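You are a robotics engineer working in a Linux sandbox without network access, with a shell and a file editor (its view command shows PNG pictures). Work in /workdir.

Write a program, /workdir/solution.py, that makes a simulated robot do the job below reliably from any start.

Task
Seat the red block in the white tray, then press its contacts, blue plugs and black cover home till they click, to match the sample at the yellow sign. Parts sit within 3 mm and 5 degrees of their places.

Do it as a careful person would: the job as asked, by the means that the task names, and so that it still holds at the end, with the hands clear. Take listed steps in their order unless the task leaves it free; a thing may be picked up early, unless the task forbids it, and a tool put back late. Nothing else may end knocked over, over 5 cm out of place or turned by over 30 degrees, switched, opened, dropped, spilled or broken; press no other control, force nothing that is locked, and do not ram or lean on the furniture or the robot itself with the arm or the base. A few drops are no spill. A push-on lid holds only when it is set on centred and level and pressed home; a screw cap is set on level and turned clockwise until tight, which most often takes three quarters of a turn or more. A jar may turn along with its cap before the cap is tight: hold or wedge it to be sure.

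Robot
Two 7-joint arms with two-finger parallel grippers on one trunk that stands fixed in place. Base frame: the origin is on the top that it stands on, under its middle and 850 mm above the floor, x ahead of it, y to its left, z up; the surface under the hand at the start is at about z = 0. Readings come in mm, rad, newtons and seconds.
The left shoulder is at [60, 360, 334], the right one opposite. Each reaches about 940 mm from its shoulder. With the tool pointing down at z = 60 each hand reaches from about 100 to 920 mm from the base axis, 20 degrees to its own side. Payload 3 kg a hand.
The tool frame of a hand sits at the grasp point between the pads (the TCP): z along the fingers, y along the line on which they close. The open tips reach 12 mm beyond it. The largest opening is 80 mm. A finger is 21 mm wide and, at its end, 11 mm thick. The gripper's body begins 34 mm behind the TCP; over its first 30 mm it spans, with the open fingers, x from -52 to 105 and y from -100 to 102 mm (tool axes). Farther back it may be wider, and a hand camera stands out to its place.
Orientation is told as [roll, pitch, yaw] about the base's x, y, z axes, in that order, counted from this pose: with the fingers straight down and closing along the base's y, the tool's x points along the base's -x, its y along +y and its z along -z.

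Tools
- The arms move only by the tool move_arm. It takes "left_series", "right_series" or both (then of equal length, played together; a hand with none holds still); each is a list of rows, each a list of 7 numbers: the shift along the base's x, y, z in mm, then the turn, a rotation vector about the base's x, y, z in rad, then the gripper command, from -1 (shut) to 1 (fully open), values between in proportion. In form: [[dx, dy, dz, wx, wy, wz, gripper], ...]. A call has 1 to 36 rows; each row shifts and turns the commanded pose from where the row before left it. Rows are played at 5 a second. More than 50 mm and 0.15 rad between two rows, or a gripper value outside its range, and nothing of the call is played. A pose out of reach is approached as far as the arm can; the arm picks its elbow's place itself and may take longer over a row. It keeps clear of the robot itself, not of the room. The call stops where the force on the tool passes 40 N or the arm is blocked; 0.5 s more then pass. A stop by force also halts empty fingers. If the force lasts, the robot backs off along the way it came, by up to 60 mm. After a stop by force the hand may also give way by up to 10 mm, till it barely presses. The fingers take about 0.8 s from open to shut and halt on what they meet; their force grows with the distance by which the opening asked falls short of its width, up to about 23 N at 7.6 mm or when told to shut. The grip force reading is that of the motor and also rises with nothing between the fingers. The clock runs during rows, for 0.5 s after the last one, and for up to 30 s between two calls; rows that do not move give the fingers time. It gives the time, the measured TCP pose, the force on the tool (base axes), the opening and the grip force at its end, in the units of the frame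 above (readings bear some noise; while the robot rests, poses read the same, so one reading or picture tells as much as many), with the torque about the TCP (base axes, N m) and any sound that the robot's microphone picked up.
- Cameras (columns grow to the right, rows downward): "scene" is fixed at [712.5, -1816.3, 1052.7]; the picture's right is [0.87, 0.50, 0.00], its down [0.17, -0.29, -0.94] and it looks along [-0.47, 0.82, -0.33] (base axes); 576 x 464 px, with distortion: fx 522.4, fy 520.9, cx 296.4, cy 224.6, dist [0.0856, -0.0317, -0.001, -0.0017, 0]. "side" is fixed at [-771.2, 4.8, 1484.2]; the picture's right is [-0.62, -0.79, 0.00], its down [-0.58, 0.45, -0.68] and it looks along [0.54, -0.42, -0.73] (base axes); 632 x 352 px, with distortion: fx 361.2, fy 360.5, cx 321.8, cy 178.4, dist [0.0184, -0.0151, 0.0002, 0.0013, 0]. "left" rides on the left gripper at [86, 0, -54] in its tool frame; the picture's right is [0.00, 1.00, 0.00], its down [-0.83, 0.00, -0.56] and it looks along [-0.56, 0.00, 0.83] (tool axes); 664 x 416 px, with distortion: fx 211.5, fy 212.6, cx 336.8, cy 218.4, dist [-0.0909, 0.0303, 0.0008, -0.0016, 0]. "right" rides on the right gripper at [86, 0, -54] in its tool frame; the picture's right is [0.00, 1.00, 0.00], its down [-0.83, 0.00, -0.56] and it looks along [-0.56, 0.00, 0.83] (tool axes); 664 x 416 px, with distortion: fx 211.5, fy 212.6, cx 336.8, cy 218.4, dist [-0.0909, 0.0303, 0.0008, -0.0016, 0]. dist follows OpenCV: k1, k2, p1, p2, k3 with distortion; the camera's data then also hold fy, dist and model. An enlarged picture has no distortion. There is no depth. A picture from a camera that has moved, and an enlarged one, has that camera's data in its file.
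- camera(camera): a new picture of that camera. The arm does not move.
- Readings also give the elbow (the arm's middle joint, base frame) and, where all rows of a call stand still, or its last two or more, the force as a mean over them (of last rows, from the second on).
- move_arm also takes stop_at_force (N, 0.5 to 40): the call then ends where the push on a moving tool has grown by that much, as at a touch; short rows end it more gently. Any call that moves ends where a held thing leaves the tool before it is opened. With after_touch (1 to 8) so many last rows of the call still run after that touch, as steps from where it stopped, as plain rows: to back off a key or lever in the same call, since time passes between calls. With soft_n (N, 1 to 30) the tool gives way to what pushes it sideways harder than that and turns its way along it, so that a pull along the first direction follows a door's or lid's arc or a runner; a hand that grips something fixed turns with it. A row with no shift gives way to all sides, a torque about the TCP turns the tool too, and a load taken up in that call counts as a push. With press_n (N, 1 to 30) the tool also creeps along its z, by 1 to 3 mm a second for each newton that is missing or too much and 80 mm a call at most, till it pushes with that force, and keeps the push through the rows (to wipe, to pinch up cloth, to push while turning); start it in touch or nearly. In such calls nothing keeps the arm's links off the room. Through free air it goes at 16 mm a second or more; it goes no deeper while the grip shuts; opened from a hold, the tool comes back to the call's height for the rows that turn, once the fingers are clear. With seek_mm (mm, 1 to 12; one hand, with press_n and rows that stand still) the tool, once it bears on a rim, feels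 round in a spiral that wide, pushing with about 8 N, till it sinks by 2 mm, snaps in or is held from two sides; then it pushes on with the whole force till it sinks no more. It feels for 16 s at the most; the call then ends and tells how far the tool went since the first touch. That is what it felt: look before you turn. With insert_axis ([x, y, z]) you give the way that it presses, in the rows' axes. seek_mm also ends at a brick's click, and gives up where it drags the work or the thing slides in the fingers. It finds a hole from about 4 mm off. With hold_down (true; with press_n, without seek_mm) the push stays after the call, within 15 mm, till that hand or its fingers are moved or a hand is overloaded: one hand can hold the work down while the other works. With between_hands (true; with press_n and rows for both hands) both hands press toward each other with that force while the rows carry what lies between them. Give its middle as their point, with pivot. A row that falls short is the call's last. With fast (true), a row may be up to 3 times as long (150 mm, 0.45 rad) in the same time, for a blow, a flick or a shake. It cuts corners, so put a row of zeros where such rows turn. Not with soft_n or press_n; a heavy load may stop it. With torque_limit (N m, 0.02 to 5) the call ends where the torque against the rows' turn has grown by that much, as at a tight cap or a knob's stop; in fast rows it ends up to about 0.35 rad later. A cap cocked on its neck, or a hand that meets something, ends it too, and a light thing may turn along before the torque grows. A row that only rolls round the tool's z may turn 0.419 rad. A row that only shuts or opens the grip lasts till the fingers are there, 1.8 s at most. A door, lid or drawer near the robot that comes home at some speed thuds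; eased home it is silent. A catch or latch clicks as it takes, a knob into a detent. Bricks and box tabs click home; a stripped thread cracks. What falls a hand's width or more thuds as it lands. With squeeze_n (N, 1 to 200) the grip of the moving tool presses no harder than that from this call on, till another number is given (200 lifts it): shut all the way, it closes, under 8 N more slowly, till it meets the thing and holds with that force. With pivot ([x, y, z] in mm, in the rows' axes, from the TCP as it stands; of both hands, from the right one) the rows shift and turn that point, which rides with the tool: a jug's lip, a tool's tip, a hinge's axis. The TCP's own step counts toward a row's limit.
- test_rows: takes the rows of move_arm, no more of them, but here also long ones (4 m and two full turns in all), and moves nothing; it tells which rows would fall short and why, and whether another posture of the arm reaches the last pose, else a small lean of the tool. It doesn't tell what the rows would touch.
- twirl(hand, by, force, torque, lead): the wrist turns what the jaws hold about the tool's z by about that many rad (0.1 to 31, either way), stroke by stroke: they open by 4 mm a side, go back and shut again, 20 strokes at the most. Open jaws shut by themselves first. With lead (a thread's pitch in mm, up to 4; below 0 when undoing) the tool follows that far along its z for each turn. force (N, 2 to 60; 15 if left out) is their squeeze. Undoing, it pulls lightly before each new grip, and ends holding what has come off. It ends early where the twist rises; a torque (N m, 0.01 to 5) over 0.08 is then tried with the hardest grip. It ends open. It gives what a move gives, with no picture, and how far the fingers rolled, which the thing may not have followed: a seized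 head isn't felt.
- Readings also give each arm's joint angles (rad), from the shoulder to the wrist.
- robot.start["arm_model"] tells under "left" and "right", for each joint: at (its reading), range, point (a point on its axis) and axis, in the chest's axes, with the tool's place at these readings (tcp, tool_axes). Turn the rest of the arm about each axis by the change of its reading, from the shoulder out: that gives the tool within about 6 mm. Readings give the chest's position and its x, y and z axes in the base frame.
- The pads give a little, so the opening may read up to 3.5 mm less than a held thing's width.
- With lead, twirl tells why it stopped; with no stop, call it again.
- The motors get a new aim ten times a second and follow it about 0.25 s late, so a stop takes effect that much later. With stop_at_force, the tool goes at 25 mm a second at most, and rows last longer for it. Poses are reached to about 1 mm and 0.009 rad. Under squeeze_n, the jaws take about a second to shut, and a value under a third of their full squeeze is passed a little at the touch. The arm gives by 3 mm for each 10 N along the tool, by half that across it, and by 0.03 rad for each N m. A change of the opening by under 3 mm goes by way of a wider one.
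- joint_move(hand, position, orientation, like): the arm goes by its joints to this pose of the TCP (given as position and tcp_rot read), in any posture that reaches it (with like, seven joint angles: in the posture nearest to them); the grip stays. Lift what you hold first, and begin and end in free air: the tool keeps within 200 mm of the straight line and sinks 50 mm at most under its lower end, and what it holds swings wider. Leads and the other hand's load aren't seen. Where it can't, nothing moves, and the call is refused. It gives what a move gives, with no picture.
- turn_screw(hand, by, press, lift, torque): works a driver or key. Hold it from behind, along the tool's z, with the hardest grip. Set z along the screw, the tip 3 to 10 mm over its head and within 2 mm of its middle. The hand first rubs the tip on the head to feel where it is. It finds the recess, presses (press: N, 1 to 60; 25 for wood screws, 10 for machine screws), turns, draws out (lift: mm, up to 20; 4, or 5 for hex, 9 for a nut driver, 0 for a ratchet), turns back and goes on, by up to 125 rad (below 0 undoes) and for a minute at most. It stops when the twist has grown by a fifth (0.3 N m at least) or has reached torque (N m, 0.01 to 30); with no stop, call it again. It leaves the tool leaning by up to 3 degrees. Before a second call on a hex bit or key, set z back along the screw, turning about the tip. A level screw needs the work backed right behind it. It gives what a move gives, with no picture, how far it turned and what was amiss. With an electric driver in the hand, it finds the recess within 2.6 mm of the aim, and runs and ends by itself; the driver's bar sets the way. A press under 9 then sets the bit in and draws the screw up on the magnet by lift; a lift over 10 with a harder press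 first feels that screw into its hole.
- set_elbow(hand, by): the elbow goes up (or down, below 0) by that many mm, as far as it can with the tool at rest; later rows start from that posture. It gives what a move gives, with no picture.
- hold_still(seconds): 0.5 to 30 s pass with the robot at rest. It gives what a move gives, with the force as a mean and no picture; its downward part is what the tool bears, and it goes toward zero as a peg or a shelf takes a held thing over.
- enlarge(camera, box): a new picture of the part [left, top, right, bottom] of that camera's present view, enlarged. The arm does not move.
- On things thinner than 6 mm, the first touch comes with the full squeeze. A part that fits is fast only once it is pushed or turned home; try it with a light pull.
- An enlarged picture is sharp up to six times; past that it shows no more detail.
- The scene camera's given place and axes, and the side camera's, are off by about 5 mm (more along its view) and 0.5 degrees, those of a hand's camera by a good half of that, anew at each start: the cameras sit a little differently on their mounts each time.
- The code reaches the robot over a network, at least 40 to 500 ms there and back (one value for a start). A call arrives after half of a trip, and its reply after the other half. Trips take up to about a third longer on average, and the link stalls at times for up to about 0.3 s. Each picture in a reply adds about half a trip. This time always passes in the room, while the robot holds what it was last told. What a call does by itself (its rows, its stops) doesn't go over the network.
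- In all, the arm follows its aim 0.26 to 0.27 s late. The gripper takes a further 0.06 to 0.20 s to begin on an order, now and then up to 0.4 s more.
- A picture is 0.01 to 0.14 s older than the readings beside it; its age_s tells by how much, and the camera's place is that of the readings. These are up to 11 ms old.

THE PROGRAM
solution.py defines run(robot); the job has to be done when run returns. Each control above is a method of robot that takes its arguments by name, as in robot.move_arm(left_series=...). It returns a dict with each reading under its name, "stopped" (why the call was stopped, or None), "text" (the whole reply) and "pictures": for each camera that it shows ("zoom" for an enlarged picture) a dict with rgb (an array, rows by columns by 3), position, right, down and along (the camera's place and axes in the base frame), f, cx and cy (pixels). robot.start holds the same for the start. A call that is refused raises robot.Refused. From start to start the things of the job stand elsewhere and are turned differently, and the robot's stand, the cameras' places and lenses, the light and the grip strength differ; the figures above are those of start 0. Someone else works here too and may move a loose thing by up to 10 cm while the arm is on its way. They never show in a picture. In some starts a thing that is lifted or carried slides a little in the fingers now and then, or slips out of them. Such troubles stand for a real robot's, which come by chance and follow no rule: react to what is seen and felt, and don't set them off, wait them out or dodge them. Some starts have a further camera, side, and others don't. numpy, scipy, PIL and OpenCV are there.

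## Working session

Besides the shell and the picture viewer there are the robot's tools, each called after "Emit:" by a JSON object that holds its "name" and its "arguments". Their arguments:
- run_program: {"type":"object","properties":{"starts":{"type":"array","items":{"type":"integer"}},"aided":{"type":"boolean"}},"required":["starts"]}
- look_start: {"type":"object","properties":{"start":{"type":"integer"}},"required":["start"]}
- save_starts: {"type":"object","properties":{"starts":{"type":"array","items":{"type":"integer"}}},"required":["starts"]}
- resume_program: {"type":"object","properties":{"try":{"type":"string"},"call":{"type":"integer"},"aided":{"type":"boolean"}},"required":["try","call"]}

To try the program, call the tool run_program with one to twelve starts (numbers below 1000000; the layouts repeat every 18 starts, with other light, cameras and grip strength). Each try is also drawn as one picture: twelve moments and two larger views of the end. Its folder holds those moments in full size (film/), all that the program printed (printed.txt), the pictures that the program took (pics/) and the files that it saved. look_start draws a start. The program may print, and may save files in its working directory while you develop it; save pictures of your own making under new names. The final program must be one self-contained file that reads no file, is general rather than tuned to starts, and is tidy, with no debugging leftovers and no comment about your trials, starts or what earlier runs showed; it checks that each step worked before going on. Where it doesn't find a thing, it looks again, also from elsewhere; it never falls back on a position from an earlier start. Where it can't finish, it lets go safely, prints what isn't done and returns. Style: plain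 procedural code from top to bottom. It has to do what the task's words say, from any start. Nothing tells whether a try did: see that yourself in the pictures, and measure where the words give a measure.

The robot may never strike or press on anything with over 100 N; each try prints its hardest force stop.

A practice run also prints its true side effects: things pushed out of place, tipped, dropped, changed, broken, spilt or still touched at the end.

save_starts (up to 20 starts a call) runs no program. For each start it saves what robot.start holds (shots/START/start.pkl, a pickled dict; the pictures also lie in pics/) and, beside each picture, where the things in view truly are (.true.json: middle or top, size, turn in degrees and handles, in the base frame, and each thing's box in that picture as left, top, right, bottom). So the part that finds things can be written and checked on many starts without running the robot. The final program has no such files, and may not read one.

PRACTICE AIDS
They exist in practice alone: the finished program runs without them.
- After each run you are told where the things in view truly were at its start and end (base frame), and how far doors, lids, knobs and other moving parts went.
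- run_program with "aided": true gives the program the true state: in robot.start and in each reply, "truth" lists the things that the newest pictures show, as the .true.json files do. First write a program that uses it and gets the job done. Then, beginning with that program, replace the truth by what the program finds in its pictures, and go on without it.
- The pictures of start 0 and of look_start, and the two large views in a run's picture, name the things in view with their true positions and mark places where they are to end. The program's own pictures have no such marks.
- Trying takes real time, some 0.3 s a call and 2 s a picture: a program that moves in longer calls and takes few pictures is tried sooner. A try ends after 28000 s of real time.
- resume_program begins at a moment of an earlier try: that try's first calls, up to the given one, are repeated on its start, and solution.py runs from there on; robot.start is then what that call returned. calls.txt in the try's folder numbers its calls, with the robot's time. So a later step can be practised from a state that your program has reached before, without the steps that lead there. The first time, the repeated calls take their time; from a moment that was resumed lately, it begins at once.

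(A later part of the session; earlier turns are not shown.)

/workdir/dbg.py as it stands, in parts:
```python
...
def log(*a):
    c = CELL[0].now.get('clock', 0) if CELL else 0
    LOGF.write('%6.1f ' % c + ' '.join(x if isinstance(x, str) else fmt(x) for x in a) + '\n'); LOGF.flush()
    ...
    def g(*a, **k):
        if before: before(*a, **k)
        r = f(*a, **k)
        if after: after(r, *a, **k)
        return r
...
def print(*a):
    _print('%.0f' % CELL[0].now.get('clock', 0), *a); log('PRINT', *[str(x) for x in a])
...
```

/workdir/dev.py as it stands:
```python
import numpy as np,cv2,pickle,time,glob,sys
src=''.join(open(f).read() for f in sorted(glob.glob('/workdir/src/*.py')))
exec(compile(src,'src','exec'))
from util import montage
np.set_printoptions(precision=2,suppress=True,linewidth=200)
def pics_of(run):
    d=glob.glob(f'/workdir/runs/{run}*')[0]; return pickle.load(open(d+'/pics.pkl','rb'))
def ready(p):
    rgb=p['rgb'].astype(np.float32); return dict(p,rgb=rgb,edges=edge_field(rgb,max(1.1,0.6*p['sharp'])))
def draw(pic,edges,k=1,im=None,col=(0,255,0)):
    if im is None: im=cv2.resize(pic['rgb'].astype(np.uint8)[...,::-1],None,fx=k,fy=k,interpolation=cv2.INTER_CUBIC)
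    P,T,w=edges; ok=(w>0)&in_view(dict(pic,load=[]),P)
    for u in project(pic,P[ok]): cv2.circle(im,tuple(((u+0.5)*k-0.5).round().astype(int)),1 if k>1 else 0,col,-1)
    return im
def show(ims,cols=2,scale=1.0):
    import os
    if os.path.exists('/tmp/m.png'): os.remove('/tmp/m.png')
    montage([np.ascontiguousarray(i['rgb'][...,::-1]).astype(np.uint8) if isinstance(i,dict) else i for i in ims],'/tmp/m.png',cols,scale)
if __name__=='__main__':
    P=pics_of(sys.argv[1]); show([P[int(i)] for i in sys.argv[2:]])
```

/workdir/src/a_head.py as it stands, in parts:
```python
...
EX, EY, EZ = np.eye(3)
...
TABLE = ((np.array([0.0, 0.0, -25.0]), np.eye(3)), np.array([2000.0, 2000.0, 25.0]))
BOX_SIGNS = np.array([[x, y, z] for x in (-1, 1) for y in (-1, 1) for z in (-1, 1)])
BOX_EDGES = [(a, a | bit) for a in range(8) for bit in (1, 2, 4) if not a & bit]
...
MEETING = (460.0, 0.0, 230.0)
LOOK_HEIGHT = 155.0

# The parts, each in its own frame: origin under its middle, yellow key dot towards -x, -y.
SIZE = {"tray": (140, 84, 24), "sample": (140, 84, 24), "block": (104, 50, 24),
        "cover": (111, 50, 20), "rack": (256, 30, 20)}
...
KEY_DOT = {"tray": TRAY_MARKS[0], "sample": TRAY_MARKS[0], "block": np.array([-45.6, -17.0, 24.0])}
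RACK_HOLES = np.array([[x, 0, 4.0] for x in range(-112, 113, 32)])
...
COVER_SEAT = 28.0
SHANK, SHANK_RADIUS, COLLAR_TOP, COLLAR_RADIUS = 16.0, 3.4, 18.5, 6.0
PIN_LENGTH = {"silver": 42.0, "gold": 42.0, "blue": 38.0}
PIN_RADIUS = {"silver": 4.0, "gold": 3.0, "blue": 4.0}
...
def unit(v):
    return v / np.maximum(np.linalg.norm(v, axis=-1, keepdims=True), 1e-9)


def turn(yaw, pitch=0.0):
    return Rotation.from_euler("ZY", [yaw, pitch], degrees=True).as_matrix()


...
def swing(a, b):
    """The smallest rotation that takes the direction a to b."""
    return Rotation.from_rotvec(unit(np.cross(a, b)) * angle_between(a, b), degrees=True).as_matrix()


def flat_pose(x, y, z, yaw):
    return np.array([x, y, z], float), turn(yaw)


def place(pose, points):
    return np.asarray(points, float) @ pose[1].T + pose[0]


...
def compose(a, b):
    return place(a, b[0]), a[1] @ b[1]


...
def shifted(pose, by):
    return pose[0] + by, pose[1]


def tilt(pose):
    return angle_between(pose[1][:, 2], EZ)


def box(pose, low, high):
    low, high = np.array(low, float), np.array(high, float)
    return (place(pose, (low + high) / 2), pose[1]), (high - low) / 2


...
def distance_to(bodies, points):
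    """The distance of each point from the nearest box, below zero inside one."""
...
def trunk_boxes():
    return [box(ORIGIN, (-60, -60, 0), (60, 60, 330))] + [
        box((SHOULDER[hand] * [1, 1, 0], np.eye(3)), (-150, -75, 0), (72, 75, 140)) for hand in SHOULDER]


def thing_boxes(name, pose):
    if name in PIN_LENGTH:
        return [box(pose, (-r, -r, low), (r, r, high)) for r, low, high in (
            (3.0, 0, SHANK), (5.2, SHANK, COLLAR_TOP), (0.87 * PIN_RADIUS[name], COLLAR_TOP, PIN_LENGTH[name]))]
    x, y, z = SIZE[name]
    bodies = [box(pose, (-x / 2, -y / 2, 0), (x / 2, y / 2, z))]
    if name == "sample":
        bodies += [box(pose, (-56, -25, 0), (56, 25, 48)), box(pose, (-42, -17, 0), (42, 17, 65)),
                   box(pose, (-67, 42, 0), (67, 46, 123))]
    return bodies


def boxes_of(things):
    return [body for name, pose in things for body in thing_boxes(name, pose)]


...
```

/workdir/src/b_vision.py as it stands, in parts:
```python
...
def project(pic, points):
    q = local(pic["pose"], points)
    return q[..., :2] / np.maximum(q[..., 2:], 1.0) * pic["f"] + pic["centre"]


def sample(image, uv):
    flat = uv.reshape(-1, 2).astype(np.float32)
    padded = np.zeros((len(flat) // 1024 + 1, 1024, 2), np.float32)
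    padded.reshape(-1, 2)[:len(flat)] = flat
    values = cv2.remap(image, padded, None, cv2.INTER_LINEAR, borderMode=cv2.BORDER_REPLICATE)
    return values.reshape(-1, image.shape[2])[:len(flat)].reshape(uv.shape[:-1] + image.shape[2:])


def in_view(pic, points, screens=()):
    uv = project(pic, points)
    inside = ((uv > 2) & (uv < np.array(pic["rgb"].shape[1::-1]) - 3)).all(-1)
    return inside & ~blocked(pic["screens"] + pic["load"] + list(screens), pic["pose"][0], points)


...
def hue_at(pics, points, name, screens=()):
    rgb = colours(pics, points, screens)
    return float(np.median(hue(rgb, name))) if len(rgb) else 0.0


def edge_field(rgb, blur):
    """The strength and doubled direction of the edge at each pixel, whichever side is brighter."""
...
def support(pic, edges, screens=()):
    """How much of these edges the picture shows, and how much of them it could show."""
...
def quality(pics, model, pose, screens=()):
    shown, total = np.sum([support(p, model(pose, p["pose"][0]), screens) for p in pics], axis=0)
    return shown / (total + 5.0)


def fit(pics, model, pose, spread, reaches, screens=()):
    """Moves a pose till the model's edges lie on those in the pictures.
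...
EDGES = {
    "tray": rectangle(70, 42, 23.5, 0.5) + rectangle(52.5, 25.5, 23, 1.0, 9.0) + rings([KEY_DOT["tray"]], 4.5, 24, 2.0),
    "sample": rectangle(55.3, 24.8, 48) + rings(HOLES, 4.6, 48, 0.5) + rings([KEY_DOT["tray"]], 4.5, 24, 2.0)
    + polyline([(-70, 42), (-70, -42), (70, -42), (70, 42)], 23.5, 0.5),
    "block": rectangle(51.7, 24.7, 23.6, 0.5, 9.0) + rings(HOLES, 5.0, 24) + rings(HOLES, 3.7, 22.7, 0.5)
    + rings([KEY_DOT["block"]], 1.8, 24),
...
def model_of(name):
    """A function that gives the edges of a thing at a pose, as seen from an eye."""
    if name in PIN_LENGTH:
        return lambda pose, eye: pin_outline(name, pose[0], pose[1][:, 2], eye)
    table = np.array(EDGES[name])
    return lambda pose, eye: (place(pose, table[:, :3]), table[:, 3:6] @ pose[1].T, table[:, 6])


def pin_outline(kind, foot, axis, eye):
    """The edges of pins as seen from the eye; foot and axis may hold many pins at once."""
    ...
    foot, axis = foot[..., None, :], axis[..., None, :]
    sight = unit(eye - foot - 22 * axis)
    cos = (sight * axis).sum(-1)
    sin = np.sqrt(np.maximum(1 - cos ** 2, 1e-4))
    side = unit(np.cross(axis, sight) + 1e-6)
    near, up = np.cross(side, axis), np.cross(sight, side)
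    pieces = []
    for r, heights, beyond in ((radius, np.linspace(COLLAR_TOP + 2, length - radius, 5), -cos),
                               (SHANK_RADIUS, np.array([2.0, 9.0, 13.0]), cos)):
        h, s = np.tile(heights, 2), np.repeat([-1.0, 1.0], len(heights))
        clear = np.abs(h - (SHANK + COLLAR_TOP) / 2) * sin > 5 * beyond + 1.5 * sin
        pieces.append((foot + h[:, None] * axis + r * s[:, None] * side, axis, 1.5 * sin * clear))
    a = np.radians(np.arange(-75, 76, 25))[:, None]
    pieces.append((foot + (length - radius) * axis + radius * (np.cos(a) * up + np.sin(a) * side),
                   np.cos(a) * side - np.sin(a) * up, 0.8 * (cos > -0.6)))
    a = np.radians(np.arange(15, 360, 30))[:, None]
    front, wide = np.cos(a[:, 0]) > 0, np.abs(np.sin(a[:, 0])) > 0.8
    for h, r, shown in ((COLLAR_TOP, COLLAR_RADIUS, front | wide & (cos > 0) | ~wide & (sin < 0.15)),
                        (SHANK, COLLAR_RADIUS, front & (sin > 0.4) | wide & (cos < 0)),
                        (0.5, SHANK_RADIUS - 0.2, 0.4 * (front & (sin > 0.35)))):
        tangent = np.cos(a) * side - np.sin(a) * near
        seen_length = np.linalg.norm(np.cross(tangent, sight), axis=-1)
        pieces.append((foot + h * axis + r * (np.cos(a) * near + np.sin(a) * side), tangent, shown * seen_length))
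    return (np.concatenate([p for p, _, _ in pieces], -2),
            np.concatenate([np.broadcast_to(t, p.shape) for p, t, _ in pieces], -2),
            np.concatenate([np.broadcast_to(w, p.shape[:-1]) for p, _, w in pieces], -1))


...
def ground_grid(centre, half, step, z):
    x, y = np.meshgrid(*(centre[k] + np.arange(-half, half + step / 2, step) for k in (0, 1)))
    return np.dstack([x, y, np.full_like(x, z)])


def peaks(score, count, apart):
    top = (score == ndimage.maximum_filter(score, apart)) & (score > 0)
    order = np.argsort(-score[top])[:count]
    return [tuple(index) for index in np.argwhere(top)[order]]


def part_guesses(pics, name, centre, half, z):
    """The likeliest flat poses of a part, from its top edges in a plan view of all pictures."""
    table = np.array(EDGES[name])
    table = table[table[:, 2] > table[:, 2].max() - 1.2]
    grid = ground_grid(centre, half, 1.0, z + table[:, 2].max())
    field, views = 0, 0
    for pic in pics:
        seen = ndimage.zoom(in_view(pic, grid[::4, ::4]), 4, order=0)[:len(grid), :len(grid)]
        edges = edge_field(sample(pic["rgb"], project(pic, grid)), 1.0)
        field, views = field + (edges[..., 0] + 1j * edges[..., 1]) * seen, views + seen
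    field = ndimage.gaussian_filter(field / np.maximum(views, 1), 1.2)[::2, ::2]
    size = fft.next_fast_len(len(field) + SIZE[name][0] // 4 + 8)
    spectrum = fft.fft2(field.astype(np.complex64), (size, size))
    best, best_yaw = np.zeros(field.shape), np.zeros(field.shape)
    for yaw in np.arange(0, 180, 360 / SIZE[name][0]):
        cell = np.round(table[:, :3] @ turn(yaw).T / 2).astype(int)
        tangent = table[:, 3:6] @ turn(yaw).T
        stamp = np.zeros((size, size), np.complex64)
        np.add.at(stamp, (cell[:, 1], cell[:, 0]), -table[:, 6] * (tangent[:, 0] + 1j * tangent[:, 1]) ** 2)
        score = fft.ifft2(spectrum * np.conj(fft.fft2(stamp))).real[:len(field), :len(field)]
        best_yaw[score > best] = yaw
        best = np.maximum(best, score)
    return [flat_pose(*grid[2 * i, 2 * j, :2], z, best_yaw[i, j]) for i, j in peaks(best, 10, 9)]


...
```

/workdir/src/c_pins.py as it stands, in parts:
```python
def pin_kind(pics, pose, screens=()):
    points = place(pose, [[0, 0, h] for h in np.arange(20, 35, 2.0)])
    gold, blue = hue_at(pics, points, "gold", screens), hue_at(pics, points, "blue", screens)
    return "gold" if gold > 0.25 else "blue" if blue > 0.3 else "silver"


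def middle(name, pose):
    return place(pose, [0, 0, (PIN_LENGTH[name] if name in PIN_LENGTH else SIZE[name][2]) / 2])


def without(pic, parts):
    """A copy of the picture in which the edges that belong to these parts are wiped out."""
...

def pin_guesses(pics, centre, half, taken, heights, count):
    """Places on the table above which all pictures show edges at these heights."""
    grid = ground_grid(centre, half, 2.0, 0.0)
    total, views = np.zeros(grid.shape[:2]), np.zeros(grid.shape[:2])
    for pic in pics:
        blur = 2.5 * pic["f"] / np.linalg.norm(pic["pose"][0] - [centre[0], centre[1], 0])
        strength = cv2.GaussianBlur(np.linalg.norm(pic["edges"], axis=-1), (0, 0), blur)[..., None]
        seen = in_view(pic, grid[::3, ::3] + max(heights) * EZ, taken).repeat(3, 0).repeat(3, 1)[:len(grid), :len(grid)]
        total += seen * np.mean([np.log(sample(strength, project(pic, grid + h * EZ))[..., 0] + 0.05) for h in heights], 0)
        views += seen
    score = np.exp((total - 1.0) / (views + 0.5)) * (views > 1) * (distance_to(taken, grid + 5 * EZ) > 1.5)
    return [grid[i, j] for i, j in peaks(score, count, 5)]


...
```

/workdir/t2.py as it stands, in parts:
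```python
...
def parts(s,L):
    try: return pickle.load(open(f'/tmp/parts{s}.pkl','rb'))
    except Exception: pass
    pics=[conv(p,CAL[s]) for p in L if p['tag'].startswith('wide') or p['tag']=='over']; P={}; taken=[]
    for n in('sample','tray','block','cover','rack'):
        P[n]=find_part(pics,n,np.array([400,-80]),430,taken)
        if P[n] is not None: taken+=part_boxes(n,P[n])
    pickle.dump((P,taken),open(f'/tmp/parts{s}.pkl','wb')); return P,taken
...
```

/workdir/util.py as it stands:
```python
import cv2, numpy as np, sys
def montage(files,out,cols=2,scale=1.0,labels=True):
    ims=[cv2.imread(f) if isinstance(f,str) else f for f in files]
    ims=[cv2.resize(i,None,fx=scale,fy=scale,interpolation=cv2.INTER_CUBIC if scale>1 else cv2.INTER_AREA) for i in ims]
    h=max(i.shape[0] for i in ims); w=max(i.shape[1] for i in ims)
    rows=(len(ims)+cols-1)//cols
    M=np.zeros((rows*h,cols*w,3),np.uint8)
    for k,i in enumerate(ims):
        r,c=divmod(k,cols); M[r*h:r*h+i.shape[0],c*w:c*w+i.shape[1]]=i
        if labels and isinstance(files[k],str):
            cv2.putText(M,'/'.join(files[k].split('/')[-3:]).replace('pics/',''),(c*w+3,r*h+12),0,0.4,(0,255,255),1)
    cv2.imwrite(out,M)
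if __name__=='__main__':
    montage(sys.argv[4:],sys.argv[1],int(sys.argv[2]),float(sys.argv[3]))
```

View /tmp/m.png

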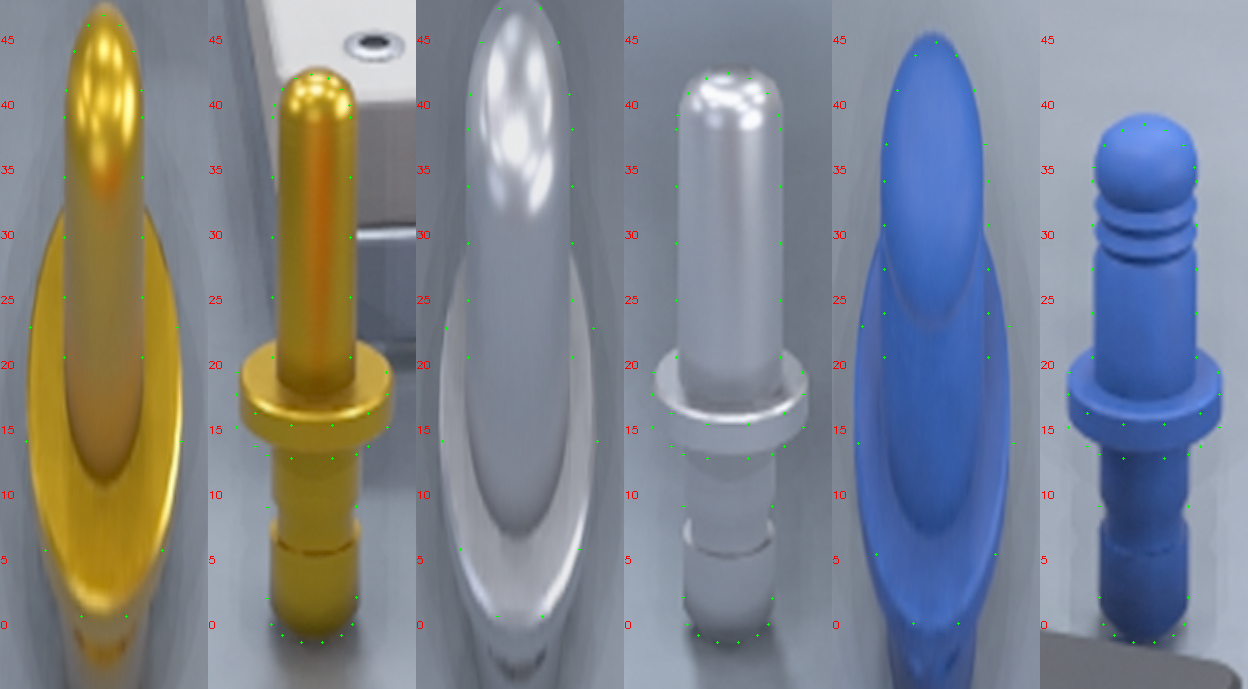

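```bash
cd /workdir; cp -r src src_v1; python3 - <<'EOF'
import re
def sub(f,a,b):
    s=open(f).read(); assert s.count(a)==1,(f,a,s.count(a)); open(f,'w').write(s.replace(a,b))
A='src/a_head.py'
sub(A,'''BOX_SIGNS =''','''CLUTTER = ((np.array([0.0, 0.0, 19.0]), np.eye(3)), TABLE[1])
BOX_SIGNS =''')
sub(A,'''LOOK_HEIGHT = 155.0
''','''HOVER_HEIGHT = 62.0
''')
sub(A,'''def tilt(pose):''','''def blend(a, b, share):
    by = Rotation.from_matrix(b[1] @ a[1].T).as_rotvec()
    return a[0] + share * (b[0] - a[0]), Rotation.from_rotvec(share * by).as_matrix() @ a[1]


def tilt(pose):''')
sub(A,'''        return [box(pose, (-r, -r, low), (r, r, high)) for r, low, high in (
            (3.0, 0, SHANK), (5.2, SHANK, COLLAR_TOP), (0.87 * PIN_RADIUS[name], COLLAR_TOP, PIN_LENGTH[name]))]''',
'''        top = PIN_LENGTH[name]
        return [box(pose, (-r, -r, low), (r, r, high)) for r, low, high in (
            (3.0, 0, SHANK), (5.2, SHANK, COLLAR_TOP), (0.87 * PIN_RADIUS[name], COLLAR_TOP, top - 2), (1.5, top - 2, top))]''')
B='src/b_vision.py'
sub(B,'''(0.5, SHANK_RADIUS - 0.2, 0.4 * (front & (sin > 0.35)))''','''(0.3, TIP_RADIUS, 0.8 * (front & (sin > 0.35)))''')
sub(B,'''np.array([2.0, 9.0, 13.0])''','''np.array([3.0, 6.0, 13.0])''')
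sub(A,'''SHANK, SHANK_RADIUS, COLLAR_TOP, COLLAR_RADIUS = 16.0, 3.4, 18.5, 6.0''','''TIP_RADIUS, SHANK, SHANK_RADIUS, COLLAR_TOP, COLLAR_RADIUS = 2.5, 16.0, 3.4, 18.6, 5.9''')
s=open(B).read(); i=s.index('def part_guesses')
s=s[:i]+'''def part_guesses(pics, name, ground, half, count):
    """The likeliest poses of a part that lies on this plane, as (score, pose), from its top edges in a plan view."""
    table = np.array(EDGES[name])
    table = table[table[:, 2] > table[:, 2].max() - 1.2]
    plan = ground_grid((0, 0), half, 1.0, table[:, 2].max())
    grid, field, views = place(ground, plan), 0, 0
    for pic in pics:
        seen = in_view(pic, grid[::4, ::4]).repeat(4, 0).repeat(4, 1)[:len(grid), :len(grid)]
        edges = edge_field(sample(pic["rgb"], project(pic, grid)), 1.0)
        field, views = field + (edges[..., 0] + 1j * edges[..., 1]) * seen, views + seen
    field = ndimage.gaussian_filter(field / np.maximum(views, 1), 1.2)[::2, ::2]
    size = fft.next_fast_len(len(field) + SIZE[name][0] // 4 + 8)
    spectrum = fft.fft2(field.astype(np.complex64), (size, size))
    best, best_yaw = np.zeros(field.shape), np.zeros(field.shape)
    for yaw in np.arange(0, 180, 360 / SIZE[name][0]):
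        cell = np.round(table[:, :3] @ turn(yaw).T / 2).astype(int)
        tangent = table[:, 3:6] @ turn(yaw).T
        stamp = np.zeros((size, size), np.complex64)
        np.add.at(stamp, (cell[:, 1], cell[:, 0]), -table[:, 6] * (tangent[:, 0] + 1j * tangent[:, 1]) ** 2)
        score = fft.ifft2(spectrum * np.conj(fft.fft2(stamp))).real[:len(field), :len(field)]
        best_yaw[score > best] = yaw
        best = np.maximum(best, score)
    return [(best[i, j], compose(ground, flat_pose(*plan[2 * i, 2 * j, :2], 0, best_yaw[i, j])))
            for i, j in peaks(best, count, 9)]


def keyed(pics, name, pose):
    """Of a pose and its half turn, the one that has the yellow dot in its place, and how yellow that is."""
    ring = ground_grid(KEY_DOT[name], 1.0, 1.0, KEY_DOT[name][2]).reshape(-1, 3)
    options = [(pose[0], pose[1] @ turn(a)) for a in (0, 180)]
    yellow = [hue_at(pics, place(p, ring), "gold") for p in options]
    return options[int(np.argmax(yellow))], max(yellow)


def looks_like(pics, name, pose, screens):
    """Whether the colours at this pose are those of the part."""
    top = place(pose, [[x, 0, 48 if name == "sample" else SIZE[name][2]] for x in (-45, -25, 0, 25, 45)])
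    if (hue_at(pics, top, "red", screens) > 0.2) != (name == "block"):
        return False
    return name not in ("tray", "sample") or keyed(pics, name, pose)[1] > 0.15


def best_part(pics, name, guesses, spread, screens):
    """The pose that fits best after starting from these guesses, or None."""
    model, best, best_pose = model_of(name), 0.4, None
    for pose in guesses:
        pose = fit(pics, model, pose, spread, (3, 2, 1), screens)
        if name in KEY_DOT:
            pose = keyed(pics, name, pose)[0]
        pose = fit(pics, model, pose, spread, (1.5, 1, 0.7), screens)
        score = quality(pics, model, pose, screens)
        if score > best and looks_like(pics, name, pose, screens):
            best, best_pose = score, pose
    return best_pose


def find_part(pics, name, centre, half, taken=(), z=0.0, screens=()):
    """The pose of a part that lies flat within this square and outside the taken boxes, or None."""
    guesses = [pose for _, pose in part_guesses(pics, name, flat_pose(*centre[:2], z, 0), half, 10)
               if distance_to(taken, pose[0] + 5 * EZ) > 0]
    return best_part(pics, name, guesses, (5, 5, 0.5, 0.01, 0.01, 5), screens)


def find_propped_part(pics, name, centre, sample_pose):
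    """The pose of a part that lies on or leans against something near this place, or None."""
    normals = [EZ] + [turn(a, lean) @ EZ for lean, step in ((15, 60), (30, 30), (45, 30)) for a in range(0, 360, step)]
    guesses = []
    for pic in pics[:2]:
        found = [guess for normal in normals for z in range(14, 90, 12) for guess in part_guesses(
            [pic], name, ([*centre[:2], z] - SIZE[name][2] * normal, swing(EZ, normal)), 100, 2)]
        found = [guess for guess in found if np.linalg.norm((guess[1][0] - sample_pose[0])[:2]) > 45]
        for _, pose in sorted(found, key=lambda guess: -guess[0])[:8]:
            pose = fit([pic], model_of(name), pose, (5, 5, 10, 10, 10, 5), (3, 2, 1.5, 1))
            sight = unit(pose[0] - pic["pose"][0])
            guesses.append(max((shifted(pose, d * sight) for d in np.arange(-12, 13, 1.5)),
                               key=lambda option: quality(pics, model_of(name), option)))
    return best_part(pics, name, guesses, (5, 5, 5, 8, 8, 5), ())
'''
open(B,'w').write(s)
C='src/c_pins.py'
s=open(C).read(); i=s.index('def pin_guesses')
s=s[:i]+'''def edge_density(pics, grid, heights, taken):
    """For each place of the grid, how clearly all pictures show edges at these heights above it."""
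    total, views = np.zeros(grid.shape[:2]), np.zeros(grid.shape[:2])
    for pic in pics:
        blur = 2.5 * pic["f"] / np.linalg.norm(pic["pose"][0] - grid.mean((0, 1)))
        strength = cv2.GaussianBlur(np.linalg.norm(pic["edges"], axis=-1), (0, 0), blur)[..., None]
        seen = in_view(pic, grid[::3, ::3] + max(heights) * EZ, taken).repeat(3, 0).repeat(3, 1)[:len(grid), :len(grid)]
        total += seen * np.mean([np.log(sample(strength, project(pic, grid + h * EZ))[..., 0] + 0.05) for h in heights], 0)
        views += seen
    return np.exp((total - 1.0) / (views + 0.5)) * (views > 1) * (distance_to(taken, grid + 5 * EZ) > 1.5)


def pin_scores(pics, feet, axes):
    axes = np.broadcast_to(axes, feet.shape)
    shown, total = np.sum([support(p, pin_outline("silver", feet, axes, p["pose"][0])) for p in pics], axis=0)
    return shown / (total + 5.0)


def standing_pins(pics, grid, taken, count):
    density = edge_density(pics, grid, (8.0, 17.0, 26.0, 36.0), taken)
    likely = density > np.sort(density.ravel())[-4000:][0]
    score = np.zeros(density.shape)
    score[likely] = pin_scores(pics, grid[likely], EZ)
    return [(grid[i, j], np.eye(3)) for i, j in peaks(score, count, 5)]


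def racked_pin(pics, hole):
    feet = ground_grid(hole, 4.5, 1.5, hole[2]).reshape(-1, 3)
    return feet[np.argmax(pin_scores(pics, feet, EZ))], np.eye(3)


def lying_pin(pics, spot):
    axes = np.array([turn(a, 3.0) @ EX for a in range(0, 360, 10)])[:, None]
    along, across = (g.reshape(-1, 1) for g in np.meshgrid(np.arange(6, 37, 3.0), np.arange(-3, 3.1, 1.5)))
    feet = spot + 6.5 * EZ - along * axes * [1, 1, 0] + across * np.cross(EZ, axes)
    i, j = np.unravel_index(np.argmax(pin_scores(pics, feet, axes)), feet.shape[:2])
    return feet[i, j], swing(EZ, axes[i, 0])


def settle_pin(pics, pose, screens):
    """The kind, pose and quality of the pin that fits best near this pose."""
    spread = (3, 3, 3, 5, 5, 0.01) if tilt(pose) > 45 else (3, 3, 1, 4, 4, 0.01)
    for reaches in ((2.5, 1.5), (1, 0.7)):
        kind = pin_kind(pics, pose, screens)
        pose = fit(pics, model_of(kind), pose, spread, reaches, screens)
    return kind, pose, quality(pics, model_of(kind), pose, screens)


def find_pins(pics, centre, half, parts, count, guesses):
    """The pins within this square, as (kind, pose, quality), the surest first."""
    taken = boxes_of(parts.items()) + trunk_boxes()
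    pics = [without(pic, parts) for pic in pics]
    grid = ground_grid(centre, half, np.clip(half / 80, 1.2, 2.0), 0.0)
    poses = guesses + standing_pins(pics, grid, taken, count)
    if "rack" in parts:
        poses += [racked_pin(pics, hole) for hole in place(parts["rack"], RACK_HOLES) if np.abs(hole - centre)[:2].max() < half]
    poses += [lying_pin(pics, grid[i, j]) for i, j in peaks(edge_density(pics, grid, (5.0,), taken), count // 2, 7)]
    pins, found = [], []
    for kind, pose, _ in sorted((settle_pin(pics, pose, taken) for pose in poses), key=lambda pin: -pin[2]):
        score = quality(pics, model_of(kind), pose, taken + found)
        if score > 0.1 and distance_to(found, middle(kind, pose)) > 3:
            pins.append((kind, pose, score))
            found += [(body[0], body[1] + 1.5) for body in thing_boxes(kind, pose)]
    return pins
'''
open(C,'w').write(s)
EOF
cat > t5.py <<'EOF'
from dev import *
P=pics_of('010_start3')
for ids,c,half,n in (((26,27),(371,-142,0),40,6),((35,36),(454,-44,0),40,6),((5,6,7,8),None,290,24)):
    Q=[ready(P[i]) for i in ids]; parts=P[ids[-1]+ (4 if c is None else 0)]['state']['parts']
    if c is None: c=(370,10,0)
    t=time.time(); r=find_pins(Q,np.array(c,float),half,parts,n,[]); print(ids,'%.1fs'%(time.time()-t),' '.join('%s%s:%.2f'%(k[0],np.r_[middle(k,p),tilt(p)].round(),q) for k,p,q in r[:12]))
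P=pics_of('010_start1'); Q=[ready(P[i]) for i in (13,14,15)]
t=time.time(); r=find_propped_part(Q,'block',np.array([530,-60,0.]),P[13]['state']['parts']['sample']); print(time.time()-t, r and (r[0],tilt(r),quality(Q,model_of('block'),r)))
show([draw(q,model_of('block')(r,None)) for q in Q],2)
EOF
python3 t5.py
```

```text
(26, 27) 3.2s s[ 406. -162.   20.    0.]:0.61 s[ 370. -142.   20.    0.]:0.48 s[ 361. -133.    5.   96.]:0.17 s[ 363. -177.   21.    3.]:0.16
(35, 36) 3.1s s[453. -44.  20.   0.]:0.51 s[497.  -1.   5.  92.]:0.17 s[420. -61.   7.  95.]:0.11
(5, 6, 7, 8) 17.1s b[290.  56.  18.   1.]:0.71 g[504. -36.  21.   1.]:0.69 b[334. 197.  19.   1.]:0.66 g[373. -80.  22.   7.]:0.53 s[222. -30.  20.   0.]:0.49 s[ 370. -142.   20.    1.]:0.45 s[ 406. -162.   20.    1.]:0.42 s[454. -45.  20.   1.]:0.36 s[340. 180.  21.   3.]:0.19 s[492. -26.  21.   2.]:0.18 s[350. 180.  21.   2.]:0.20 s[324. 295.   2.  94.]:0.18
26.458521127700806 (array([537.96, -84.66,  14.97]), np.float64(19.235278382045255), np.float64(0.7584964254768616))
```

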